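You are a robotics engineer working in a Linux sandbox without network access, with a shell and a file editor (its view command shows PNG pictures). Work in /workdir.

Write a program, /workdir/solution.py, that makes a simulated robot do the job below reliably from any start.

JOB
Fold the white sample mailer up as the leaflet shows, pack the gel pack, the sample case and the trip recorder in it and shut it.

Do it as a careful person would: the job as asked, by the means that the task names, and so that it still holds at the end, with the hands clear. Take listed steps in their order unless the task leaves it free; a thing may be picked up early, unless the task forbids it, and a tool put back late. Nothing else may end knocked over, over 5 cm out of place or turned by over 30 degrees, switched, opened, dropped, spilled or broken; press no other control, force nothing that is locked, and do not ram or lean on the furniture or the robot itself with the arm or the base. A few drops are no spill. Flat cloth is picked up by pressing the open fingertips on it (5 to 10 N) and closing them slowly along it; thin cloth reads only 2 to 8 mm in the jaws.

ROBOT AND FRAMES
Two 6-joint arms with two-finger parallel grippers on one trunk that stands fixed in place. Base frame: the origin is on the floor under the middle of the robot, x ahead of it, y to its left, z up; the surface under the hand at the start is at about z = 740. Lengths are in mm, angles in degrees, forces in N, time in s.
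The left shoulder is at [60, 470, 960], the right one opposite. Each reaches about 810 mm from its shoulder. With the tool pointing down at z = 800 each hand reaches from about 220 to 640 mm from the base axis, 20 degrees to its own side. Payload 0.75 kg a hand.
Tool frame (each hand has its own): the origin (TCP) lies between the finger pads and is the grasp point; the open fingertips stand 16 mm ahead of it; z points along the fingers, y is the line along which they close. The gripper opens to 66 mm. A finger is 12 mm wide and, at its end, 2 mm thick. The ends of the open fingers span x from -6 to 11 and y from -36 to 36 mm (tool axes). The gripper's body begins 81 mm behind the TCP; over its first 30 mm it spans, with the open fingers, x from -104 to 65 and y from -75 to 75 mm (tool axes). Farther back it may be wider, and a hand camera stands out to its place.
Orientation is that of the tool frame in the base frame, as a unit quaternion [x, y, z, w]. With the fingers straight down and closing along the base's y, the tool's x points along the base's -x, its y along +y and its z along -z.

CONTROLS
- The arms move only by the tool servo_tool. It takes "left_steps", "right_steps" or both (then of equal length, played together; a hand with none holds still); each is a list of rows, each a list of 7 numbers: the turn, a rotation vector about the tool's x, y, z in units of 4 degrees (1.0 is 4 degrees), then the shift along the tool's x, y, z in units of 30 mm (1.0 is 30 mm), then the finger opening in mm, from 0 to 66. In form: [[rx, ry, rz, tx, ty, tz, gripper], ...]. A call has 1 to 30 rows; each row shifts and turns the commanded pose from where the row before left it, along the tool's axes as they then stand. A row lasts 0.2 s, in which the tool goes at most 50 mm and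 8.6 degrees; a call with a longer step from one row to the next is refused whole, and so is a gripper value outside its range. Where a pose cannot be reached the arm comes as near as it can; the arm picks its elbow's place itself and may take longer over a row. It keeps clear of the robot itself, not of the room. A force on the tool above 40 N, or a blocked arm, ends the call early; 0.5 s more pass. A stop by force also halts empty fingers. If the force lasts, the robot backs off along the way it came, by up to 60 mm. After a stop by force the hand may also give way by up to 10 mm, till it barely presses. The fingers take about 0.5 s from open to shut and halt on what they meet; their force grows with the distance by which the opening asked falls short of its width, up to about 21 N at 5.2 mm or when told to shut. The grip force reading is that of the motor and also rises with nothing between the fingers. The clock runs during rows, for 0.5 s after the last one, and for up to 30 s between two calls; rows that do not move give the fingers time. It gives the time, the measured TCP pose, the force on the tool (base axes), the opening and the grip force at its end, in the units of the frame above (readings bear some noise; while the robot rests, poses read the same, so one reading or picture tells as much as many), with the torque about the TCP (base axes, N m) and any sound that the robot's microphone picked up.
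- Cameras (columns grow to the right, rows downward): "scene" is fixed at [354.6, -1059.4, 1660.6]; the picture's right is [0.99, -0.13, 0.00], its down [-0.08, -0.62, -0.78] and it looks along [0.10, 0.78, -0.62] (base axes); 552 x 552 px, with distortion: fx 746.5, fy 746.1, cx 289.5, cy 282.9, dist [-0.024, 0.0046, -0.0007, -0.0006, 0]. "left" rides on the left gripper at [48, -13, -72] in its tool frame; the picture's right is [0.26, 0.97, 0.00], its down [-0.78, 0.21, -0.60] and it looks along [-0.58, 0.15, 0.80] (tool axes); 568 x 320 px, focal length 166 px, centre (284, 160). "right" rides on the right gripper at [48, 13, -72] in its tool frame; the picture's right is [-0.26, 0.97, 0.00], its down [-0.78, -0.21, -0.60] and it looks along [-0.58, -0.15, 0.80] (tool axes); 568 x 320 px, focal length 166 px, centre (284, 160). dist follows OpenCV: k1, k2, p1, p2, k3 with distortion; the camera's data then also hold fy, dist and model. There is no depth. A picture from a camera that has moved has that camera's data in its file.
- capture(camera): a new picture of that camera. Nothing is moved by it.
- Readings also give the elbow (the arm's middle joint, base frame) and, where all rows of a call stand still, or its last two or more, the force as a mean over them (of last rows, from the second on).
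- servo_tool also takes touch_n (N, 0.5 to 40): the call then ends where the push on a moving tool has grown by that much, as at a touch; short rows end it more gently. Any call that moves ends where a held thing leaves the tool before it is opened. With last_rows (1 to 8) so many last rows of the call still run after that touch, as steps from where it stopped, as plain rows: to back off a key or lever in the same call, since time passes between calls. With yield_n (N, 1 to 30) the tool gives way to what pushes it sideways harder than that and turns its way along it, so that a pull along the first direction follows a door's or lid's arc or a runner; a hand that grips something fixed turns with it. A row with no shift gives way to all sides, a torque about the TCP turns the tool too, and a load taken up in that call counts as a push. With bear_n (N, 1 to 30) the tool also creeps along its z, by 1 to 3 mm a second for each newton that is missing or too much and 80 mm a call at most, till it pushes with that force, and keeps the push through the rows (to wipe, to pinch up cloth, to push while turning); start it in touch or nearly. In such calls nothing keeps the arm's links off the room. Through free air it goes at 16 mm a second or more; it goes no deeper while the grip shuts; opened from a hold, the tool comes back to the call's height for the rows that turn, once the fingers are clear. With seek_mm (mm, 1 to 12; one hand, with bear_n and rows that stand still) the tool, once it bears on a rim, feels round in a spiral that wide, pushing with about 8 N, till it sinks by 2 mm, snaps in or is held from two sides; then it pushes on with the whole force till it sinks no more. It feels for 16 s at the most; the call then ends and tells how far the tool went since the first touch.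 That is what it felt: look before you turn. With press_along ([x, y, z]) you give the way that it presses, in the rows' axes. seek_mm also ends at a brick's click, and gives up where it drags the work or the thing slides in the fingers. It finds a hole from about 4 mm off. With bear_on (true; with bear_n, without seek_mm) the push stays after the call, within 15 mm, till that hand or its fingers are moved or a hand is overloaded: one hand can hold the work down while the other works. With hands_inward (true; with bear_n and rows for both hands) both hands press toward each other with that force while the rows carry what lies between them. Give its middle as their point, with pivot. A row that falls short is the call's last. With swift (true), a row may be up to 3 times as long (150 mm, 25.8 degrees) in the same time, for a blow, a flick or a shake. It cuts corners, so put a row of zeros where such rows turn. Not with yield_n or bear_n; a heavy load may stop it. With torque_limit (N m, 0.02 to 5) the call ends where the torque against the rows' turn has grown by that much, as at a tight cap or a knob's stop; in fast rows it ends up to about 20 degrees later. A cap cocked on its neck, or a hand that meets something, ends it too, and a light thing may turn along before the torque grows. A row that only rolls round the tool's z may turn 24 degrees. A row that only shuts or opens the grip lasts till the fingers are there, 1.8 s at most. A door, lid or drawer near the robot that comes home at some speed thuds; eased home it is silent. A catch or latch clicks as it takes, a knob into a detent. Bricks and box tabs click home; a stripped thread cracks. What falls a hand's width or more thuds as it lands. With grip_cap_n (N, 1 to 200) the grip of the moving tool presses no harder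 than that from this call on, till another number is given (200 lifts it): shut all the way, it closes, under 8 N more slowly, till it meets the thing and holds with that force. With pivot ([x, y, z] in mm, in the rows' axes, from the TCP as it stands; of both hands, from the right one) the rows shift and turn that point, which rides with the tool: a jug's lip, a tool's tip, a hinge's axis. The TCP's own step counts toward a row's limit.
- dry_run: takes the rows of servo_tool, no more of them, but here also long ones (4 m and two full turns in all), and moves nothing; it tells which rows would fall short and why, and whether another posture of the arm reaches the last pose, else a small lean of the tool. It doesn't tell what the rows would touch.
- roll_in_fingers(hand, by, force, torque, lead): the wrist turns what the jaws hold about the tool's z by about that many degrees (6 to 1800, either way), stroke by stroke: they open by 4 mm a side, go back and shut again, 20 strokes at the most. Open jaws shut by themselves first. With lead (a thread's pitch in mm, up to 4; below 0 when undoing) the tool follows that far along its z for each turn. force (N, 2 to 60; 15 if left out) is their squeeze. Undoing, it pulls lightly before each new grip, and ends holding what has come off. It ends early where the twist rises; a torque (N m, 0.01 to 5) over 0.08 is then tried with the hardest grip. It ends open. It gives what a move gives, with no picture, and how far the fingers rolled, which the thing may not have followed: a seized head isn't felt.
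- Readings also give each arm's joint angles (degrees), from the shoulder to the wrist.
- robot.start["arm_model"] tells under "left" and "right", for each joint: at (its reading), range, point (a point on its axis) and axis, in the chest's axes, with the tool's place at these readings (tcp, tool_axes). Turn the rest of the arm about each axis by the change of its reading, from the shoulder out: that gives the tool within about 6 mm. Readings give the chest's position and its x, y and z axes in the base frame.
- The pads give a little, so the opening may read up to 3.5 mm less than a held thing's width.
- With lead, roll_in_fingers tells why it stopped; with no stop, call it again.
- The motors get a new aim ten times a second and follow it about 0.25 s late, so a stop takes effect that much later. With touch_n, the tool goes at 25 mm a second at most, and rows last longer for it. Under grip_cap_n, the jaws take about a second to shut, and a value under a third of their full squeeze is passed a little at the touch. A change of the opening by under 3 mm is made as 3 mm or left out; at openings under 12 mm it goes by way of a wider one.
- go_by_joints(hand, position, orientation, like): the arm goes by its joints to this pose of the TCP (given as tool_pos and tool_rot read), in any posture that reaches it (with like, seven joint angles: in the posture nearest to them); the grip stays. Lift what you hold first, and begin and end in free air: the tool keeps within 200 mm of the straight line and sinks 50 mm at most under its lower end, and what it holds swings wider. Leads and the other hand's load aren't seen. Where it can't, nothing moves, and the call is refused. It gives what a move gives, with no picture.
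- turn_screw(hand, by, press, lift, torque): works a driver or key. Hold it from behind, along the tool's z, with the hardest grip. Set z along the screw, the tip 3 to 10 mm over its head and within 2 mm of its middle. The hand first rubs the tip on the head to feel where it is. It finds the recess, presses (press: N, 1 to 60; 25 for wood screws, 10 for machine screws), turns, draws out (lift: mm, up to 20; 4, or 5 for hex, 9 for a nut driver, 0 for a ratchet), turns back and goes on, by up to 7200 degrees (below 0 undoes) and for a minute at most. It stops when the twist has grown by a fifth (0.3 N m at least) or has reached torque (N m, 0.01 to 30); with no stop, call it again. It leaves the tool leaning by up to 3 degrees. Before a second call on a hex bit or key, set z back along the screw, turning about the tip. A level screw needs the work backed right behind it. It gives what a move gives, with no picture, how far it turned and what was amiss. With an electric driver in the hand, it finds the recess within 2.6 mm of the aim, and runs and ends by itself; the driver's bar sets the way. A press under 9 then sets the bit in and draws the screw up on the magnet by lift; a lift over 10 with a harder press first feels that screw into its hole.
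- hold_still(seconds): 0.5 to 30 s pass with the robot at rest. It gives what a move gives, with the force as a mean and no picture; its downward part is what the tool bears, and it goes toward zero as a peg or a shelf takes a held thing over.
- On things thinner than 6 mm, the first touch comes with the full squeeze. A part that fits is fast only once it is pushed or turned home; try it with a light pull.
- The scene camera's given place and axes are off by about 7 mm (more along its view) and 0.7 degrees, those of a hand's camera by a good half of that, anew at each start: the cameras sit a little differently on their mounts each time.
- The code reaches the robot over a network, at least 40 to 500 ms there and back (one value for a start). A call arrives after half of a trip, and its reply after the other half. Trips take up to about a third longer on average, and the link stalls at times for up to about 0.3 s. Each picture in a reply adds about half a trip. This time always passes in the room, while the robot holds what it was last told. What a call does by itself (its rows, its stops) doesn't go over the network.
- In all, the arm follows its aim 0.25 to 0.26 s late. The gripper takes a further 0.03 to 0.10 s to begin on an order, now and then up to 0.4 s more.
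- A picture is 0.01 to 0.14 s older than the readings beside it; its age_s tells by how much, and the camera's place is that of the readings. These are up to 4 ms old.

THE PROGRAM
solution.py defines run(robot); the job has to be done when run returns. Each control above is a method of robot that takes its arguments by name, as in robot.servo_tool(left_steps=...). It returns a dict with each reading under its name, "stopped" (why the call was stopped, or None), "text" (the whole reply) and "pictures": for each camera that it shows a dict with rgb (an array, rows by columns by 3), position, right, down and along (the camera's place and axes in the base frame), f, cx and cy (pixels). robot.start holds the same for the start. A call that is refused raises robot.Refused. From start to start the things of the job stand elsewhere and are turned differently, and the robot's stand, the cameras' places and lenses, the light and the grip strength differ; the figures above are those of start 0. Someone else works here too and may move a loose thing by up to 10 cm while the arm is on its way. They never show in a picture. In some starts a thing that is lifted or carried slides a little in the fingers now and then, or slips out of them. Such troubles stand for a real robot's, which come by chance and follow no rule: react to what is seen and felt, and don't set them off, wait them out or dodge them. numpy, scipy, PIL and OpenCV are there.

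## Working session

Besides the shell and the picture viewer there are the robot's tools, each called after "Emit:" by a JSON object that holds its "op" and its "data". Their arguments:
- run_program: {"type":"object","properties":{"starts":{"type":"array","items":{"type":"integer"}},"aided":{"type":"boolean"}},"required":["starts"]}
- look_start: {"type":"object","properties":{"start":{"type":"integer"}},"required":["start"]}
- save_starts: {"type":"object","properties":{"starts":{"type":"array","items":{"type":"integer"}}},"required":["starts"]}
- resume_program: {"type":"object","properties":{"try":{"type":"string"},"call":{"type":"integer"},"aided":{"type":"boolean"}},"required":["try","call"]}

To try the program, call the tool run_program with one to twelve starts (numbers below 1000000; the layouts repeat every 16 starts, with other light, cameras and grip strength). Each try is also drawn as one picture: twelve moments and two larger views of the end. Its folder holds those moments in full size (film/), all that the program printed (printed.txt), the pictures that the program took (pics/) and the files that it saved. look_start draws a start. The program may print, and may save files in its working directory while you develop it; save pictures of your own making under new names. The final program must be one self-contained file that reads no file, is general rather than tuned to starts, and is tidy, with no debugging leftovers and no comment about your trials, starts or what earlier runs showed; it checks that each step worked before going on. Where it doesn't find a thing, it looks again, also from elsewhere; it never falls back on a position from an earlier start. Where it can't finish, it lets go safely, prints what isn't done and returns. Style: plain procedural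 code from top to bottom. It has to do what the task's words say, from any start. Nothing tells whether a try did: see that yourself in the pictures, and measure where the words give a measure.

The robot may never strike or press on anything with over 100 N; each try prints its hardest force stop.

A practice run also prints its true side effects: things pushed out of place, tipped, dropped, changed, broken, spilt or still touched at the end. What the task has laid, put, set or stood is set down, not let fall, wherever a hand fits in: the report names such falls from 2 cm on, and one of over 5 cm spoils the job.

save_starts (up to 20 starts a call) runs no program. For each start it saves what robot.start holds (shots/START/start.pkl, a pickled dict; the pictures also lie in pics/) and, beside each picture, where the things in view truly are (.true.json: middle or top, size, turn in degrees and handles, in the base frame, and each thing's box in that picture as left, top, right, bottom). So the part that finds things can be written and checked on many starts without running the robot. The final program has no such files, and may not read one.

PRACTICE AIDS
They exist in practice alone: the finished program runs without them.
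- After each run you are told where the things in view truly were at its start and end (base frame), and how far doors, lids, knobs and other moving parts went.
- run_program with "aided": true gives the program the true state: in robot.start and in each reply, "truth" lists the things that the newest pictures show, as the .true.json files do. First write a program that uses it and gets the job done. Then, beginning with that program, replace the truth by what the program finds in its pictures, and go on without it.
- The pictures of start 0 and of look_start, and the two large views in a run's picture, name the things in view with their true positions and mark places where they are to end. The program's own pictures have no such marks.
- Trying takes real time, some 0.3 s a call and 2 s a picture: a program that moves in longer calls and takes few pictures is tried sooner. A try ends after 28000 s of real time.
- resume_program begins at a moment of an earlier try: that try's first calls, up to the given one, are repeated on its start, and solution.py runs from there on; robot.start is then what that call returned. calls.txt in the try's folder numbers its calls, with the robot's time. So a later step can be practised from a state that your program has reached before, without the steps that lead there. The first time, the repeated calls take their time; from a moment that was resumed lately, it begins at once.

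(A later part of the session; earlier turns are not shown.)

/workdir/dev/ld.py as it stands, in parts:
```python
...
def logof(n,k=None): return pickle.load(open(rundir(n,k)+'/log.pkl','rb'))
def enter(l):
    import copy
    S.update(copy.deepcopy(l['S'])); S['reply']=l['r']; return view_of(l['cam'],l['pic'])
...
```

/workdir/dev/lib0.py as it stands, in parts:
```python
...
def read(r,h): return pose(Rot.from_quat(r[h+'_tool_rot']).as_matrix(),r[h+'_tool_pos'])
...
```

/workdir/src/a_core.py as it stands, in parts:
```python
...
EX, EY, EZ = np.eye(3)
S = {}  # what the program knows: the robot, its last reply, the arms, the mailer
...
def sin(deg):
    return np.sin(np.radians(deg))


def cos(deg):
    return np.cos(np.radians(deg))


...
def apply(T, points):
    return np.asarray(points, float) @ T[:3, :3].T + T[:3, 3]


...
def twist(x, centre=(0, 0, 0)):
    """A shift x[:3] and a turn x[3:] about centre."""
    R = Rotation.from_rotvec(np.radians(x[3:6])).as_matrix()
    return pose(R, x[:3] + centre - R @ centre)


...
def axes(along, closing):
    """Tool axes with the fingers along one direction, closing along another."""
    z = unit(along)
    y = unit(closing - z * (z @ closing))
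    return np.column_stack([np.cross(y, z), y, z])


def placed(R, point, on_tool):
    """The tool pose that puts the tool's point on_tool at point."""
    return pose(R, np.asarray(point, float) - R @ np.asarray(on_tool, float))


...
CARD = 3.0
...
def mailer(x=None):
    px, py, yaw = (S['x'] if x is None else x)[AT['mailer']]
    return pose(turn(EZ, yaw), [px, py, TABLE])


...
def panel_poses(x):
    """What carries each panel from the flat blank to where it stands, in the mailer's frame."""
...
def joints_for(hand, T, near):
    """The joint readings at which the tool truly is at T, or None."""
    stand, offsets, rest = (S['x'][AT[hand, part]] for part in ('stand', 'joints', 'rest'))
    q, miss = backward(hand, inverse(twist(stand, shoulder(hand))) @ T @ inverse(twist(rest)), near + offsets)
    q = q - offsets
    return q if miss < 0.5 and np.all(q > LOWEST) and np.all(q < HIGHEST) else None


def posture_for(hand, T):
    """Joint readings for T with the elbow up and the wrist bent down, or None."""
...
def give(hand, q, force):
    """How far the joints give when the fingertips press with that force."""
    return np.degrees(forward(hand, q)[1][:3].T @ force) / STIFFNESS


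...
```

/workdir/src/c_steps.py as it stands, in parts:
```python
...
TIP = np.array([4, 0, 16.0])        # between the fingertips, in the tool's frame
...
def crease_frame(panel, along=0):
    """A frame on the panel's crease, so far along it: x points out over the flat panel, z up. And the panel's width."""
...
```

View /workdir/v/a.png

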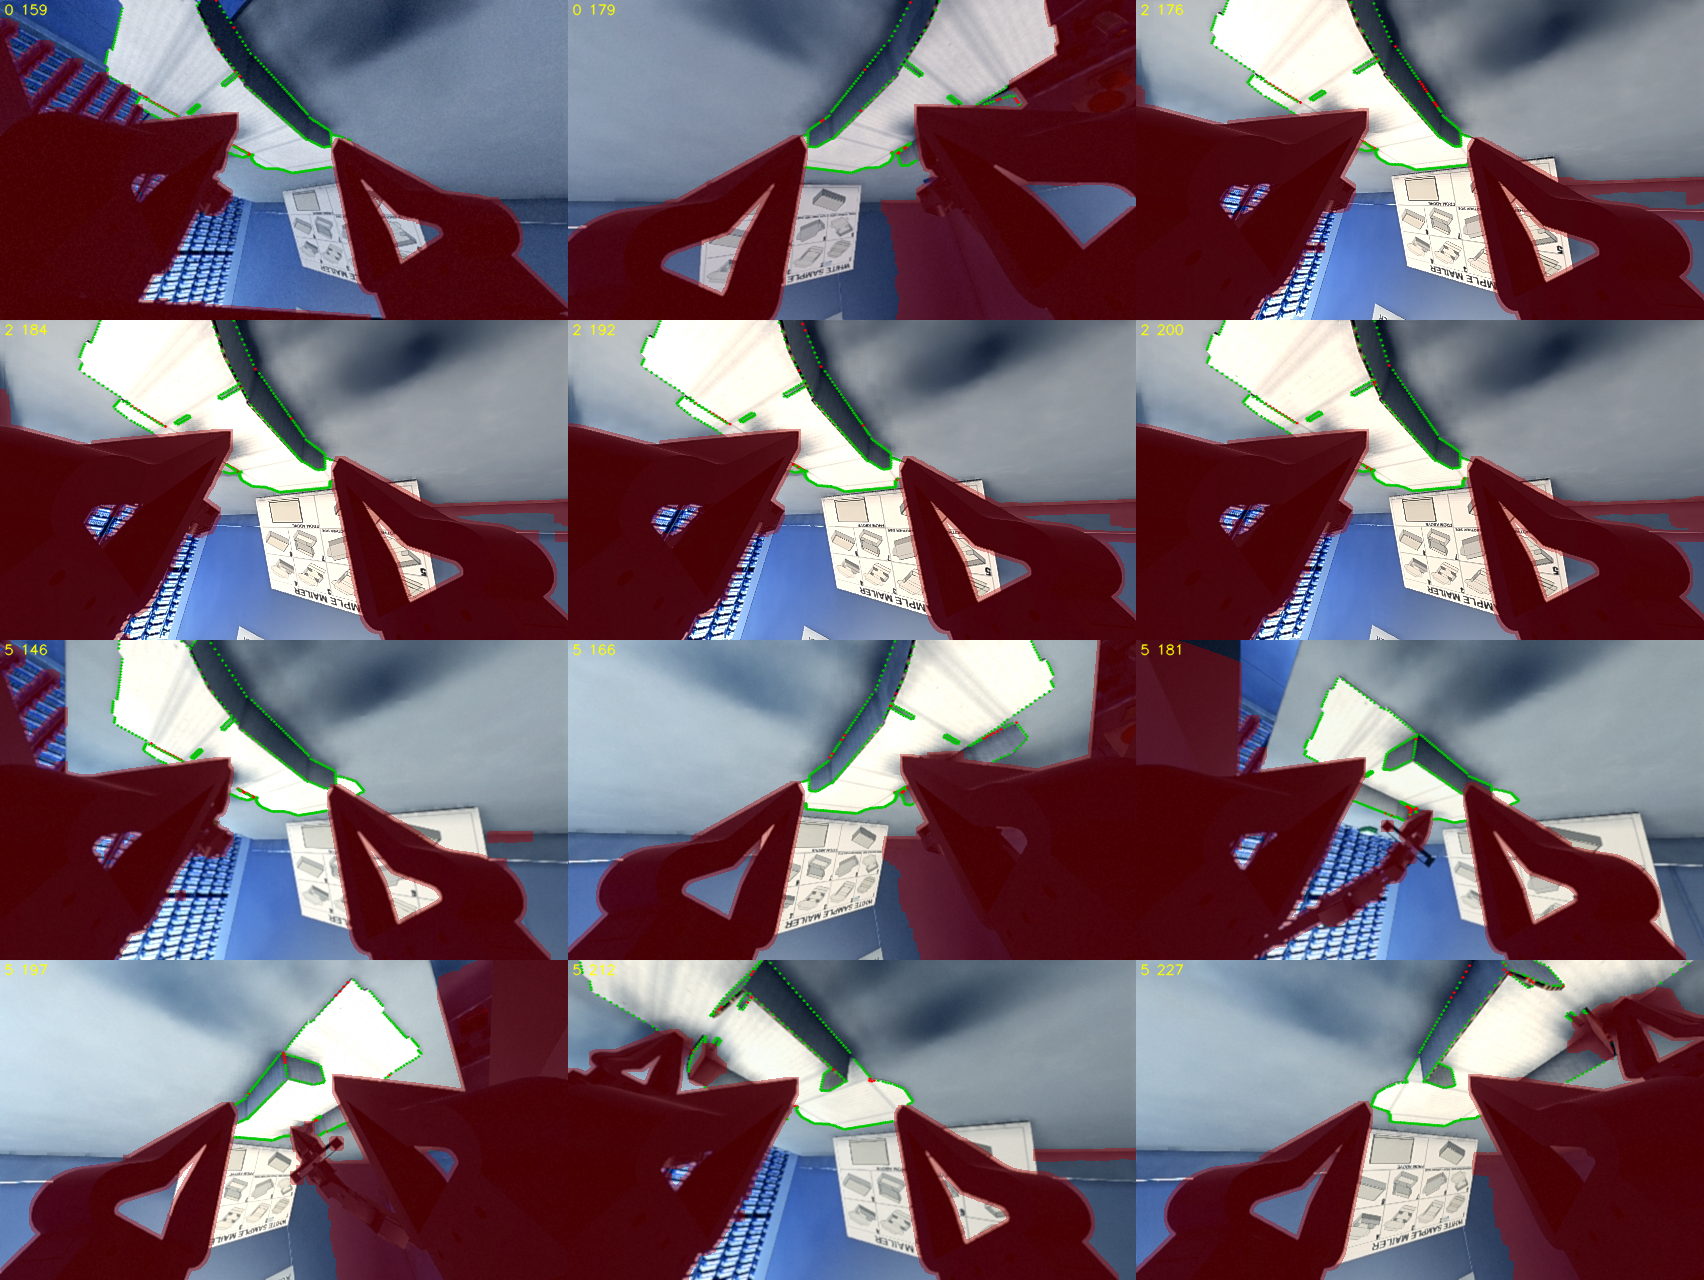

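```bash
cd /workdir; grep -v -E "miss|spot|locate" runs/058_start5/dbg.txt | cut -c1-170 | awk '$1>=127 || /MARK|in hand/' | sed -n 1,175p
```

```text
MARK cal 19 t=54
in hand [ 0.5  0.  -6.5 -0.  -0.   0. ] 1.0
in hand [ 1.4 -0.   1.   0.  -0.5 -0. ] 1.0
in hand [ 0.8  0.  -5.5 -0.  -0.1  0. ] 1.0
MARK clear 93 t=202
127 survey l err 0.8 -1.9 -0.3 
MARK laid 127 t=307
130 hold r w 33.5 0.9 3.9 | at 36.0 0.8 2.0 | F 3 -3 21 g22.9 | 384 -4 -85 t0 
132 survey l err 0.5 -2.2 -0.2 
135 push l w 43.2 -1.4 -1.4 | at 41.3 0.7 -1.2 | F 9 2 1 g4.4 | 384 -4 -85 t0 
136 lift l w 39.2 -1.4 16.4 | at 26.8 3.4 22.1 | F 0 -2 -5 g0.1 | 384 -3 -85 t0 sL=4.1
139 push l w 41.4 -3.0 -0.8 | at 38.6 -3.6 -0.8 | F 3 0 -2 g0.8 | 384 -3 -85 t0 sL=8.8
140 arc40 l w 27.0 0.0 20.9 | at 24.2 -2.7 22.9 | F 3 -1 -9 g2.0 | 384 -3 -85 t0 sL=47.1
141 arc150 l w -28.8 0.0 18.3 | at -29.2 1.7 21.4 | F 17 11 19 g0.1 | 384 -3 -85 t0 beL=-18.1 sL=144.2 feL=-18.1
142 more0.9 l w -28.8 0.0 18.3 | at -30.0 1.8 19.8 | F 9 5 11 g0.0 | 384 -3 -85 t0 beL=-30.2 sL=147.4 feL=-30.2
143 held l w -28.8 0.0 18.3 | at -30.6 1.8 19.3 | F 6 3 9 g0.0 | 384 -3 -85 t0 beL=-37.6 sL=148.8 feL=-37.7
144 off l w -123.5 4.0 84.0 | at -121.2 4.3 83.0 | F 1 2 -2 g0.0 | 384 -3 -85 t0 beL=-18.0 sL=87.6 feL=-18.0
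146 survey l left side left front ear left back ear err 0.2 -2.3 -0.1 feL -12/-18
150 hold l w -33.3 0.6 3.9 | at -34.9 -0.6 2.4 | F -6 -3 19 g25.4 | 385 -4 -85 t0 
152 survey r err 0.3 -2.8 0.0 feL -12/-18
155 push r w 42.2 0.1 -1.5 | at 41.6 0.9 -1.6 | F 8 0 1 g3.4 | 385 -4 -85 t0 
156 lift r w 38.3 0.1 16.3 | at 13.0 -11.7 23.0 | F 0 0 -5 g0.1 | 385 -5 -85 t0 sR=3.2
159 push r w 38.4 -0.6 -1.0 | at 37.9 2.4 -1.0 | F 4 6 0 g1.7 | 385 -6 -85 t0 sR=10.7
160 arc40 r w 27.0 -0.0 20.9 | at 25.5 2.0 22.6 | F 3 0 -8 g2.1 | 385 -6 -85 t0 sR=47.1
161 arc150 r w -28.8 -0.0 18.3 | at -28.0 -0.6 21.4 | F 13 -12 17 g0.0 | 385 -6 -85 t0 beR=-17.4 feR=-17.5 sR=143.7
162 more1.6 r w -28.8 -0.0 18.3 | at -29.0 -0.5 19.7 | F 5 -1 14 g0.0 | 385 -5 -85 t0 beR=-28.9 feR=-28.9 sR=147.3
163 held r w -28.8 -0.0 18.3 | at -29.4 -0.6 18.9 | F 4 -1 11 g0.1 | 385 -5 -85 t0 beR=-38.9 feR=-39.0 sR=149.1
164 off r w 123.5 4.0 84.0 | at 123.1 2.9 81.8 | F 0 2 -2 g0.0 | 385 -5 -85 t0 beR=-18.1 feR=-18.1 sR=87.7
166 survey r right side right front ear right back ear err 1.3 -2.8 -0.0 feL -12/-17
MARK sides 167 t=421
170 hold r w 63.8 141.2 4.0 | at 64.2 141.4 2.3 | F 2 -2 16 g26.0 | 385 -5 -85 t0 
172 survey l err 0.3 -3.1 -0.3 feL -13/-17
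175 gripped 1.9 l w -102.7 -96.2 24.0 | at -101.9 -95.2 25.1 | F -1 0 0 g33.0 | 385 -5 -85 t0 feL=-12.9
177 ear l w -68.0 -16.7 25.7 | at -66.4 -13.8 27.2 | F -2 0 0 g33.1 | 385 -5 -85 t0 feL=146.4
179 off l w -51.4 -59.4 76.5 | at -52.9 -58.4 73.7 | F 0 0 -2 g0.0 | 385 -5 -85 t0 feL=81.8
181 survey l left front ear err 0.6 -3.3 -0.2 
185 hold l w -63.6 141.0 4.0 | at -64.5 142.0 3.1 | F -2 -2 19 g25.9 | 386 -6 -86 t0 
187 survey r err 1.1 -3.3 0.1 
191 gripped 1.9 r w 105.7 -95.2 24.1 | at 106.7 -96.4 22.9 | F 0 -1 0 g33.0 | 386 -6 -85 t0 
193 ear r w 67.4 -16.7 25.1 | at 66.4 -11.3 25.8 | F -5 6 -3 g33.1 | 386 -7 -85 t0 back=-1.1 feR=146.5 sR=86.8
195 off r w 49.7 -59.4 75.6 | at 51.2 -59.9 70.9 | F -3 3 -2 g0.0 | 386 -7 -85 t0 feR=80.3
197 survey r right front ear err 1.3 -3.8 -0.0 
201 hold r w 70.3 -79.1 3.6 | at 72.8 -80.3 1.2 | F 5 -4 18 g22.6 | 386 -6 -85 t0 
203 survey l err 1.0 -2.4 -0.4 
206 gripped 1.9 l w -103.9 89.8 23.9 | at -104.3 90.0 22.6 | F 0 0 0 g32.9 | 386 -6 -85 t0 
208 ear l w -71.4 21.6 25.6 | at -71.5 21.7 23.6 | F -2 -1 0 g32.9 | 386 -6 -85 t0 beL=146.3 back=0.0 sL=86.2
210 off l w -57.7 58.6 76.5 | at -59.7 58.0 69.1 | F 5 4 -2 g0.0 | 386 -6 -85 t0 beL=82.8
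212 survey l left back ear err 0.3 -2.4 -0.5 
216 hold l w -70.2 -79.5 3.7 | at -72.6 -79.1 1.3 | F -5 -3 18 g25.6 | 386 -6 -85 t0 
218 survey r err 1.3 -2.4 0.2 
221 gripped 1.9 r w 103.6 89.8 24.1 | at 102.3 88.7 21.4 | F 7 -9 0 g33.1 | 386 -6 -85 t0 beR=-16.8 sR=87.7
223 ear r w 70.9 21.6 25.2 | at 71.5 23.1 22.3 | F -7 6 -2 g33.7 | 386 -6 -85 t0 beR=146.5
225 off r w 56.0 58.6 75.7 | at 57.8 59.2 69.2 | F -2 3 -1 g0.1 | 386 -6 -85 t0 beR=83.0
227 survey r right back ear err 0.7 -2.4 0.1 
MARK ears 228 t=617
231 survey l err 1.2 -2.9 -0.1 
234 grip l w -92.3 10.0 16.5 | at -93.9 11.4 15.4 | F -2 -1 0 g33.0 | 386 -5 -86 t0 
235 carried l w -101.0 -5.7 16.5 | at -101.9 -3.8 15.5 | F -3 -2 0 g33.4 | 363 3 -90 t0 sL=87.2
238 survey l err 1.8 -1.9 0.1 
241 hold r w 26.6 156.0 4.1 | at 28.0 157.0 2.4 | F 2 -2 18 g25.6 | 363 2 -90 t0 
243 survey l err 2.6 -1.3 -0.1 
246 push l w 33.9 0.2 -0.6 | at 33.8 -0.4 -0.6 | F 9 -5 4 g5.8 | 363 2 -89 t0 
247 lift l w 30.7 0.2 13.9 | at 31.9 -0.3 11.2 | F 13 0 -7 g6.8 | 363 2 -89 t0 wL=19.5
248 lift l w 30.0 0.2 16.7 | at -18.6 28.0 28.5 | F -10 -12 -5 g0.0 | 360 6 -89 t0 wL=3.6
251 push l w 31.0 0.1 1.5 | at 38.6 -7.3 1.9 | F 10 5 3 g1.9 | 360 6 -89 t0 wL=0.0
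252 arc40 l w 20.9 0.0 15.8 | at -0.8 11.0 21.9 | F 0 0 -6 g0.0 | 360 6 -90 t0 wL=3.5
253 arc158 l w -23.7 0.0 11.2 | at -27.4 7.4 2.6 | F 6 10 4 g0.0 | 360 6 -90 t0 
254 held l w -23.7 0.0 11.2 | at -27.7 6.8 2.7 | F 3 7 3 g0.1 | 360 6 -90 t0 
255 off l w -112.6 164.0 78.0 | at -113.3 162.9 74.6 | F 1 3 -1 g0.0 | 360 6 -90 t0 
257 survey l left wing err 2.6 -0.5 0.1 
260 push l w 35.6 -1.1 -0.8 | at 33.2 -1.5 -0.5 | F 8 -5 4 g5.1 | 359 5 -89 t0 
261 lift l w 32.4 -1.1 13.7 | at 16.1 1.6 22.4 | F 6 -4 -5 g2.1 | 360 5 -90 t0 wL=59.7
264 push l w 32.1 -0.7 -0.3 | at 10.8 12.4 0.2 | F -2 -4 -2 g0.0 | 359 5 -89 t0 wL=42.2
265 arc40 l w 20.9 0.0 15.8 | at 8.7 6.3 16.5 | F 1 0 -10 g1.4 | 359 5 -89 t0 wL=66.9
266 arc158 l w -23.7 0.0 11.2 | at -29.4 6.6 7.3 | F 5 9 6 g0.1 | 359 5 -89 t0 wL=170.2
267 held l w -23.7 0.0 11.2 | at -29.6 6.2 6.6 | F 4 8 5 g0.1 | 359 5 -89 t0 wL=172.0
268 off l w -112.6 164.0 78.0 | at -112.1 164.9 73.0 | F 2 6 -3 g0.1 | 359 5 -89 t0 wL=101.7
270 survey l left wing err 2.4 -0.7 0.0 
274 hold l w -26.6 156.0 4.0 | at -26.9 155.6 3.6 | F 2 4 20 g23.7 | 359 4 -89 t0 wL=104.3
276 survey r err 0.4 -0.9 -0.0 
279 push r w 34.7 0.4 -1.3 | at 33.5 1.9 -1.2 | F 7 7 5 g5.4 | 358 5 -89 t0 
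280 lift r w 31.5 0.4 13.2 | at -0.5 -16.3 19.9 | F 0 4 -4 g0.0 | 357 3 -89 t0 wL=101.7 wR=1.8
283 push r w 31.5 0.2 -0.9 | at 37.8 6.9 -0.5 | F 9 1 3 g1.2 | 355 2 -89 t0 
284 arc40 r w 20.9 -0.0 15.8 | at -2.4 -12.3 21.5 | F -1 2 -6 g0.0 | 355 2 -89 t0 wR=2.9
285 arc158 r w -23.7 -0.0 11.2 | at -26.4 -7.5 2.1 | F 6 -11 5 g0.0 | 355 1 -89 t0 
286 held r w -23.7 -0.0 11.2 | at -26.3 -6.4 2.1 | F 4 -8 3 g0.1 | 355 1 -89 t0 
287 off r w 112.6 164.0 78.0 | at 114.5 163.8 71.8 | F -2 4 -2 g0.1 | 355 1 -89 t0 
289 survey r right wing err -0.4 -0.6 -0.2 
292 push r w 35.6 1.1 -1.4 | at 33.2 1.6 -1.3 | F 6 8 4 g5.9 | 355 2 -89 t0 
293 lift r w 32.4 1.1 13.1 | at 13.0 -3.5 23.3 | F 3 5 -3 g2.2 | 356 1 -89 t0 wR=66.2
296 push r w 31.5 0.2 -0.8 | at 11.2 -13.9 -0.5 | F -2 5 -2 g0.1 | 355 2 -89 t0 wR=41.8
297 arc40 r w 20.9 -0.0 15.8 | at 9.2 -6.5 16.2 | F 0 0 -9 g1.4 | 355 2 -89 t0 wR=65.3
298 arc158 r w -23.7 -0.0 11.2 | at -28.9 -6.9 7.7 | F 6 -10 6 g0.1 | 355 2 -89 t0 wR=167.7
299 held r w -23.7 -0.0 11.2 | at -29.1 -6.3 7.2 | F 4 -7 6 g0.1 | 355 2 -89 t0 wR=169.2
300 off r w 112.6 164.0 78.0 | at 115.1 164.4 74.1 | F -4 11 -3 g0.0 | 355 2 -89 t0 wR=99.9
302 survey r right wing err -0.0 -1.0 -0.3 
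MARK wings 303 t=827
306 survey l err 1.2 -2.2 -0.2 
309 grip l w -92.3 10.0 16.5 | at -93.6 9.8 17.8 | F -1 0 0 g33.7 | 355 3 -90 t0 
310 carried l w 34.9 -26.0 16.5 | at 35.0 -24.9 18.2 | F -15 -8 2 g33.1 | 422 -43 0 t0 
313 survey l err -1.9 -1.3 0.0 
316 hold r w -9.4 126.6 4.1 | at -7.3 126.6 2.1 | F 2 4 17 g25.9 | 422 -43 0 t0 
318 survey l err -0.9 -1.6 -0.2 
321 push l w 32.6 0.2 -0.6 | at 32.8 -1.7 -0.6 | F 14 2 1 g5.4 | 422 -43 0 t0 
322 lift l w 29.5 0.2 13.4 | at -9.4 18.5 22.1 | F -1 1 -6 g0.1 | 420 -43 -1 t0 flap=2.8
325 push l w 31.3 -1.0 -0.0 | at 31.7 -5.3 0.2 | F 4 -2 -2 g1.4 | 420 -43 -1 t0 flap=6.6
326 arc41 l w 19.7 0.0 15.3 | at 18.0 -4.0 18.4 | F 5 1 -9 g2.0 | 420 -43 -1 t0 flap=47.3
327 arc94 l w -0.2 0.0 24.9 | at 0.3 -3.8 24.9 | F 9 7 4 g1.6 | 420 -43 -1 t0 flap=89.4
328 held l w -0.2 0.0 24.9 | at -1.6 -4.0 25.2 | F 5 4 4 g1.5 | 420 -43 -1 t0 flap=94.2
329 off l w 14.0 250.0 61.3 | at 13.6 248.8 59.9 | F 4 0 -4 g0.1 | 419 -43 -1 t0 flap=53.4
331 survey l flap err 0.7 0.1 0.1 flap 56/53
MARK flap 332 t=911
335 hold l w 0.8 28.5 4.0 | at 1.2 30.1 2.4 | F -3 4 20 g26.2 | 419 -45 -1 t0 
337 survey r err -1.5 -1.1 0.1 flap 56/53
340 push r w 88.4 0.0 -1.5 | at 89.6 2.1 -1.6 | F 4 3 3 g2.2 | 419 -45 -1 t0 
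341 lift r w 70.5 0.0 50.5 | at 52.3 -11.6 50.9 | F 0 1 -6 g0.1 | 419 -45 -1 t0 inner=-1.3
344 push r w 85.9 0.4 -1.1 | at 89.3 5.6 -0.7 | F 7 4 2 g2.2 | 419 -45 -1 t0 
345 arc41 r w 60.9 -0.0 52.5 | at 57.0 -2.1 53.2 | F 0 0 -7 g0.1 | 419 -45 -1 t0 top=1.5
346 arc88 r w 4.3 -0.0 80.3 | at 0.9 -2.0 79.4 | F 5 -6 3 g0.0 | 419 -45 -1 t0 
347 off r w 4.0 -150.3 91.9 | at 3.9 -150.5 89.7 | F 0 0 -2 g0.0 | 419 -45 -1 t0 
349 survey r front wall wall top inner wall err -1.0 -0.8 -0.2 flap 56/53 inner 61/0 top 117/1 front 4/0
352 push r w 88.2 -0.2 -1.5 | at 89.7 1.9 -1.6 | F 4 3 2 g3.6 | 419 -45 -1 t0 
353 lift r w 70.3 -0.2 50.5 | at 66.3 -0.7 51.0 | F 3 2 -7 g1.8 | 420 -45 -1 t0 inner=11.8 top=15.2 front=27.5
356 push r w 85.8 0.3 -1.0 | at 73.8 -6.1 -0.0 | F 0 3 -1 g0.3 | 420 -45 -1 t0 inner=0.5 top=2.7 front=9.0
357 arc41 r w 60.9 -0.0 52.5 | at 59.8 -1.2 50.0 | F 1 0 -10 g0.8 | 420 -45 -1 t0 inner=6.2 top=9.8 front=34.5 sR=86.7
358 arc88 r w 4.3 -0.0 80.3 | at 4.4 0.6 81.3 | F 7 -7 3 g0.6 | 420 -45 -1 t0 sL=84.5 feL=88.1 front=80.8 feR=88.0 sR=83.7
359 off r w 4.0 -150.3 91.9 | at 4.3 -149.9 92.9 | F 0 1 0 g0.0 | 420 -45 -1 t0 feL=86.3 inner=1.4 top=3.7 front=38.5 feR=86.3
361 survey r front wall wall top inner wall err -1.2 0.3 -0.0 flap 56/53 feL 82/86 inner 70/1 top 8/3 front 93/38 feR 80/86 sR 88/83
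MARK front 361 t=984
365 curl r w -0.0 -113.1 54.8 | at -1.0 -114.2 53.5 | F 0 0 -7 g25.3 | 420 -45 -1 t0 front=47.2
366 curl r w -0.0 -82.8 74.1 | at -2.1 -83.4 72.5 | F -6 -5 0 g25.5 | 420 -46 -1 t0 inner=2.7 top=5.7 front=68.7
367 curl r w -0.0 -54.2 76.3 | at -2.9 -50.9 76.2 | F -6 -7 5 g0.1 | 420 -46 -1 t0 feL=90.6 inner=6.9 top=11.1 front=90.7 feR=90.8
368 curl r w -0.0 -48.6 62.7 | at -3.1 -42.8 64.3 | F -3 -5 7 g1.0 | 420 -46 -1 t0 feL=96.9 inner=12.7 top=31.7 feR=96.0
369 curl r w -0.0 -44.1 45.8 | at -3.9 -41.0 42.8 | F -4 -3 8 g1.3 | 420 -46 -1 t0 inner=11.7 top=60.7
370 curl r w -0.0 -40.7 29.9 | at -3.6 -41.6 23.2 | F -5 -3 7 g1.9 | 420 -46 -1 t0 sL=89.8 feL=93.6 top=93.6 feR=93.5 sR=89.8
373 hold l w 1.0 118.5 3.9 | at 0.2 119.8 2.6 | F -2 3 19 g25.9 | 421 -46 -1 t0 feL=92.4 inner=9.8 top=96.5 feR=92.3
374 tuck 42.5 r w -0.0 -43.8 44.6 | at -0.0 -44.8 43.2 | F 0 0 2 g0.1 | 421 -46 -1 t0 feL=89.4 inner=6.7 top=93.7 front=87.6 feR=89.4
375 tuck 29.8 r w -0.0 -45.8 26.6 | at 0.8 -45.9 31.6 | F 0 1 10 g4.0 | 421 -46 -1 t0 feL=90.9 inner=27.9 top=98.2 front=89.7 feR=90.9
MARK down 375 t=1013
376 press 25.4 r w -0.0 -46.0 19.4 | at -0.5 -48.0 13.9 | F -2 -2 5 g2.6 | 421 -46 -1 t0 inner=56.4
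378 pinch 9.1 r w -0.0 -52.5 21.5 | at 0.2 -54.7 17.9 | F 2 3 0 g33.3 | 421 -46 -1 t1 back=1.1 feL=89.9 inner=109.7 top=70.4 feR=89.9
379 rock94 8.4 r w -0.0 -53.6 20.9 | at 0.0 -54.5 17.4 | F -2 -2 -1 g33.0 | 421 -46 -1 t1 inner=110.7 top=69.4
380 rock90 8.2 r w -0.0 -53.6 20.5 | at -0.2 -54.9 15.3 | F 10 12 -2 g33.0 | 421 -46 -1 t0 back=-0.3 top=68.4
381 rock95 8.6 r w -0.0 -53.6 21.0 | at 0.2 -54.9 15.5 | F 3 2 4 g32.5 | 421 -46 -1 t0 inner=106.3 top=74.1
382 rock100 9.6 r w -0.0 -53.5 21.5 | at 0.3 -54.7 17.8 | F 2 3 6 g32.9 | 421 -46 -1 t2 back=1.5 inner=101.6 top=78.9
383 HEARD 'click, click' squeeze_inner_wall<roll_front
388 off r w -0.0 -53.5 91.5 | at -0.0 -56.1 84.6 | F 9 10 -2 g0.1 | 421 -46 -1 t0 back=-0.1 inner=99.2
390 survey r front wall wall top inner wall err -1.5 -1.2 -0.0 flap 56/53 inner 93/99 top 100/79 front 93/89
393 tabs r w -0.0 -50.6 46.5 | at -1.1 -50.4 44.7 | F -5 -4 24 g25.0 | 421 -46 -1 t0 inner=84.4 top=94.7
MARK rolled 395 t=1052
398 survey r err -1.5 -1.0 0.2 flap 56/53 inner 89/84 top 89/94
401 pinch 8.4 r w -0.0 -53.1 25.5 | at -0.2 -53.0 24.8 | F 5 7 0 g33.7 | 421 -46 -1 t0 inner=86.0
403 survey l err -1.2 -1.4 0.1 flap 56/53 inner 89/86 top 89/94
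406 grip l w -83.7 150.0 17.2 | at -82.9 150.8 17.1 | F 3 0 0 g32.9 | 421 -46 -1 t0 
407 raised l w -83.7 104.6 83.1 | at -83.4 117.1 75.3 | F -11 15 0 g33.0 | 421 -46 0 t2 beL=83.9 lid=9.9
409 off l w -74.6 144.6 108.5 | at -74.9 158.4 90.4 | F -3 2 -1 g0.0 | 421 -46 0 t0 lid=3.6 beR=84.1
411 behind l w -0.0 196.6 15.4 | at -0.3 198.0 4.0 | F -1 1 0 g25.6 | 421 -46 -1 t0 flap=46.2
412 lid 90 10 l w 0.0 44.1 132.9 | at -4.8 52.0 128.8 | F -8 9 2 g25.6 | 420 -42 0 t1 lid=14.4 flap=47.3
414 lid 45 0 l w -0.0 154.5 94.5 | at -0.4 160.8 83.9 | F 2 0 2 g26.3 | 419 -42 0 t1 lid=5.0
417 survey l back wall err -1.0 -2.6 0.1 beL 83/86 flap 56/47 beR 83/86 inner 89/86 top 89/94
MARK open 420 t=1119
440 survey l err -2.1 0.2 0.8 beL 83/86 flap 56/47 beR 83/86 inner 89/86 top 89/92
443 down l w 0.0 -0.0 9.0 | at -1.4 -2.0 7.7 | F 0 -2 -1 g0.0 | 419 -42 0 t0 beL=86.2 back=43.3 beR=86.3 top=92.9
444 picked 43.2 l w 0.0 -0.0 9.0 | at -1.2 -1.8 7.7 | F 0 -4 0 g33.2 | 419 -42 0 t0 
in hand [ 2.2  0.  -5.9 -0.  -2.1 -0. ] 0.8
452 put l w -50.0 7.3 12.1 | at -48.2 8.6 11.8 | F 0 0 2 g33.0 | 419 -42 0 t0 
MARK gel 456 t=1202
461 survey r err 0.9 -0.6 0.4 beL 83/86 flap 56/47 beR 83/86 inner 89/86 top 89/92
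464 down r w -0.0 0.0 11.0 | at 1.3 0.4 9.2 | F 0 2 0 g0.0 | 416 -42 1 t0 
465 picked 43.2 r w -0.0 0.0 11.0 | at 1.4 0.2 9.2 | F 0 2 0 g32.5 | 416 -42 1 t0 
in hand [-2.7  0.   0.4 -0.   0.6  0. ] 0.77
473 put r w 52.0 3.4 14.0 | at 52.0 1.7 11.5 | F 0 0 1 g33.3 | 418 -42 1 t0 
MARK case 477 t=1246
EXC Trouble('the trip recorder is not to be seen') [('steps', 1788), ('<lambda>', 1784), ('pack', 1643), ('find_thing', 1502)]
```

```bash
cd /workdir; grep -n -A12 "^403 survey" runs/058_start5/dbg.txt | cut -c1-170; sed -n 404,412p runs/058_start5/calls.txt | cut -c1-300; ls runs/058_start5; grep -c miss runs/058_start5/dbg.txt; grep miss runs/058_start5/dbg.txt | sort -k5 | awk '{print}' | head -70
```

```text
215:403 survey l err -1.2 -1.4 0.1 flap 56/53 inner 89/86 top 89/94
216-406 grip l w -83.7 150.0 17.2 | at -82.9 150.8 17.1 | F 3 0 0 g32.9 | 421 -46 -1 t0 
217-407 raised l w -83.7 104.6 83.1 | at -83.4 117.1 75.3 | F -11 15 0 g33.0 | 421 -46 0 t2 beL=83.9 lid=9.9
218-409 off l w -74.6 144.6 108.5 | at -74.9 158.4 90.4 | F -3 2 -1 g0.0 | 421 -46 0 t0 lid=3.6 beR=84.1
219-   miss left [-0.9 23.2 20.8  7.1  0.4 -0.3]
220-411 behind l w -0.0 196.6 15.4 | at -0.3 198.0 4.0 | F -1 1 0 g25.6 | 421 -46 -1 t0 flap=46.2
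221-412 lid 90 10 l w 0.0 44.1 132.9 | at -4.8 52.0 128.8 | F -8 9 2 g25.6 | 420 -42 0 t1 lid=14.4 flap=47.3
222-414 lid 45 0 l w -0.0 154.5 94.5 | at -0.4 160.8 83.9 | F 2 0 2 g26.3 | 419 -42 0 t1 lid=5.0
223-   miss left [14.9 12.7  6.8  2.5 -2.4 -0.6]
224-417 survey l back wall err -1.0 -2.6 0.1 beL 83/86 flap 56/47 beR 83/86 inner 89/86 top 89/94
225-   miss left [-6.8  9.6  8.5  2.2  2.  -1. ]
226-MARK open 420 t=1119
227-   miss left [ 5.3  3.7 11.1  1.8 -0.3 -0.6]
404 1074.8 s servo_tool
405 1076.8 s servo_tool
406 1078.2 s servo_tool
407 1080.8 s servo_tool
408 1082.8 s servo_tool
409 1085.2 s servo_tool
410 1089.7 s servo_tool
411 1092.3 s servo_tool
412 1096.0 s servo_tool
calls.txt
dbg.txt
film
film.png
log.pkl
mark_cal.pkl
mark_case.pkl
mark_clear.pkl
mark_down.pkl
mark_ears.pkl
mark_flap.pkl
mark_front.pkl
mark_gel.pkl
mark_laid.pkl
mark_open.pkl
mark_rolled.pkl
mark_sides.pkl
mark_wings.pkl
pics
printed.txt
solution.py
32
   miss left [ 5.   1.7  4.8 -0.1  0.7  0.3]
   miss left [ 2.   2.1  3.9 -0.5  0.9 -0. ]
   miss right [ 3.4  0.   2.2  0.1  0.8 -0.3]
   miss right [ 1.9  0.5  4.5  0.6  0.6 -0.2]
   miss right [ 1.2  0.7  3.7 -0.1  0.6  0. ]
   miss left [ 3.9  0.8  6.1 -0.3  0.8  0.2]
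   miss left [ 1.2  1.   4.8  0.2  0.7 -0.4]
   miss right [-4.5 -0.8  1.1 -0.2 -0.4 -0.4]
   miss left [ 4.8  1.2  3.8 -0.1  1.2  0.2]
   miss left [-1.7  3.5  1.2 -0.5 -0.1 -0.3]
   miss right [-3.6 -0.6  1.8 -0.3 -0.4 -0. ]
   miss left [ 2.4  2.2  3.2 -0.6  0.1  0.1]
   miss right [-0.2 -3.1  2.8  0.6  0.1  0.3]
   miss right [-1.4 -3.7  2.8  0.7 -0.   0.1]
   miss left [-1.2  3.1  2.8 -0.5  0.2 -0.1]
   miss left [ 0.1  3.1  3.8 -0.8  0.3  0.1]
   miss right [-1.1 -3.6  3.2  0.7  0.   0.1]
   miss left [ 4.5  3.2  6.6  1.  -0.2 -0.4]
   miss right [-2.4 -4.2  3.4  0.9 -0.3 -0.1]
   miss left [-1.2  1.9  3.4 -0.2 -0.  -0.1]
   miss left [-2.2  1.7  3.4 -0.6 -0.5  0.2]
   miss right [-2.7 -2.7  3.6  0.5 -0.1  0. ]
   miss left [ 5.3  3.7 11.1  1.8 -0.3 -0.6]
   miss right [-2.9  1.4  3.9  0.1 -0.7 -0.2]
   miss right [-1.1  1.7  4.5 -0.7 -0.3  0.2]
   miss right [-2.  -4.3  5.   0.6 -0.1 -0.1]
   miss left [14.9 12.7  6.8  2.5 -2.4 -0.6]
   miss left [-6.8  9.6  8.5  2.2  2.  -1. ]
   miss left [ 2.2 -0.1  4.1 -0.1  0.4 -0.2]
   miss left [ 1.8 -1.1  3.9  0.3  0.4  0.2]
   miss right [ 1.3 -2.4  4.6  1.   0.1  0.1]
   miss left [-0.9 23.2 20.8  7.1  0.4 -0.3]
```

```bash
cd /workdir; cat > /tmp/q.py <<'E'
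exec(open('/workdir/dev/ld.py').read())
L=logof(58,5)
l=[l for l in L if l['n']==403][0]
print(l['r'].keys()); print(l['r']['text'])
enter(l)
S['hold']=4
T, C = mailer() @ panel_poses(S['x'])['left wing'], crease_frame('back wall')[0]
along, spot = T[:3, 0] * cos(35) - T[:3, 1] * sin(35), apply(T, [-87 - 16, 150, CARD / 2])
for sign in (1,-1):
    grip=placed(axes(along, sign * T[:3, 2]), spot, TIP)
    q=posture_for('left',grip); print(sign)
    for a in range(0,56,5):
        P=twist(np.r_[0, 0, 0, -a * C[:3, 1]], C[:3, 3]) @ grip
        q=None if q is None else joints_for('left',P,q)
        print(a,q, None if q is None else give('left',q,2.5*(EZ * cos(a) - C[:3, 0] * sin(a))))
print(S['left']['model']['range'])
E
python3 /tmp/q.py
```

```text
dict_keys(['stopped', 'text', 'time_s', 'left_tool_pos', 'left_tool_rot', 'left_wrist_force', 'left_torque', 'left_finger_gap', 'left_grip_force', 'left_joint angles', 'left_elbow', 'right_tool_pos', 'right_tool_rot', 'right_wrist_force', 'right_torque', 'right_finger_gap', 'right_grip_force', 'right_joint angles', 'right_elbow', "left joints allow a turn about the tool's z of", 'chest position', 'chest axes'])
time_s: 1071.3
left_tool_pos: [354.3, 150.8, 913.2]
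left_tool_rot: [0.366, 0.894, -0.11, 0.233]
left_wrist_force: [0.2, -0.1, -2.2]
left_torque: [-0.04, -0.1, -0.05]
left_finger_gap: 66.0
left_grip_force: 0.0
left_joint angles: [47.2, 5.1, 0.0, 118.8, 0.4, 26.4, 2.4]
left_elbow: [117.9, 407.1, 1254.4]
right_tool_pos: [423.1, -95.1, 780.3]
right_tool_rot: [-0.027, 0.999, -0.004, 0.016]
right_wrist_force: [3.2, 3.3, 1.2]
right_torque: [-0.23, 0.12, 0.04]
right_finger_gap: 8.4
right_grip_force: 33.1
right_joint angles: [46.5, 45.8, 0.0, 73.4, -1.8, 59.8, 44.3]
right_elbow: [237.0, -283.9, 1125.9]
left joints allow a turn about the tool's z of: [180.0, -170.0]
chest position: [-0.1, -0.0, 960.2]
chest axes: [[1.0, 0.0, 0.0], [0.0, 1.0, 0.0], [0.0, 0.0, 1.0]]
1
0 [ 37.5  34.5 108.9  61.5  39.2 -95.9] [ 0.  -0.2 -0.1  0.2  0.1 -0. ]
5 [ 39.4  33.1 106.3  50.7  39.6 -83.1] [ 0.  -0.2 -0.1  0.3  0.  -0. ]
10 [ 41.4  32.5 103.1  40.5  41.7 -71. ] [ 0.1 -0.3 -0.1  0.3  0.  -0. ]
15 [ 43.4  32.4  99.3  31.5  45.3 -60.3] [ 0.1 -0.3 -0.1  0.3 -0.  -0. ]
20 [ 45.4  33.1  94.9  24.   50.1 -51.3] [ 0.2 -0.3 -0.1  0.3 -0.  -0. ]
25 [ 47.3  34.4  89.9  17.9  55.7 -44. ] [ 0.2 -0.3 -0.1  0.3 -0.1 -0. ]
30 [ 49.2  36.3  84.3  13.   62.  -38. ] [ 0.3 -0.3 -0.1  0.3 -0.1 -0. ]
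35 [ 51.   38.9  77.9   9.1  68.9 -33.2] [ 0.3 -0.2 -0.1  0.3 -0.1 -0. ]
40 [ 52.7  42.2  70.8   5.8  76.3 -29.3] [ 0.3 -0.2 -0.1  0.3 -0.1 -0. ]
45 [ 54.3  46.2  62.6   3.1  84.3 -26.1] [ 0.4 -0.2 -0.1  0.3 -0.1 -0. ]
50 [ 55.8  51.3  52.8   0.7  93.  -23.7] [ 0.4 -0.2 -0.1  0.3 -0.1 -0. ]
55 [ 57.2  58.1  40.   -1.5 103.3 -22. ] [ 0.4 -0.2 -0.1  0.3 -0.1 -0. ]
-1
0 [ 36.8  34.6 110.   62.7  38.9  82. ] [ 0.  -0.2 -0.1  0.2  0.1  0. ]
5 [ 38.8  33.1 107.6  51.8  39.2  94.9] [ 0.  -0.2 -0.1  0.3  0.   0. ]
10 [ 40.8  32.2 104.6  41.3  41.1 107.3] [ 0.1 -0.2 -0.1  0.3  0.   0. ]
15 [ 42.8  31.9 100.9  32.1  44.6 118.2] [ 0.1 -0.3 -0.1  0.3 -0.   0. ]
20 [ 44.8  32.4  96.7  24.4  49.2 127.5] [ 0.2 -0.3 -0.1  0.3 -0.   0. ]
25 [ 46.8  33.5  91.8  18.2  54.8 135.1] [ 0.2 -0.3 -0.1  0.3 -0.1  0. ]
30 [ 48.7  35.3  86.4  13.2  61.  141.2] [ 0.3 -0.3 -0.1  0.3 -0.1  0. ]
35 [ 50.5  37.7  80.2   9.1  67.9 146.2] [ 0.3 -0.2 -0.1  0.3 -0.1  0. ]
40 [ 52.3  40.8  73.3   5.8  75.2 150.2] [ 0.3 -0.2 -0.1  0.3 -0.1  0. ]
45 [ 53.9  44.6  65.4   3.1  83.  153.4] [ 0.4 -0.2 -0.1  0.3 -0.1  0. ]
50 [ 55.4  49.3  56.2   0.7  91.6 155.9] [ 0.4 -0.2 -0.1  0.3 -0.1  0. ]
55 [ 56.9  55.5  44.5  -1.5 101.3 157.8] [ 0.4 -0.2 -0.1  0.3 -0.1  0. ]
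[[-175.0, 175.0], [-104.0, 70.0], [0.0, 0.0], [2.0, 178.0], [-175.0, 175.0], [-105.0, 126.0], [-175.0, 175.0]]
```

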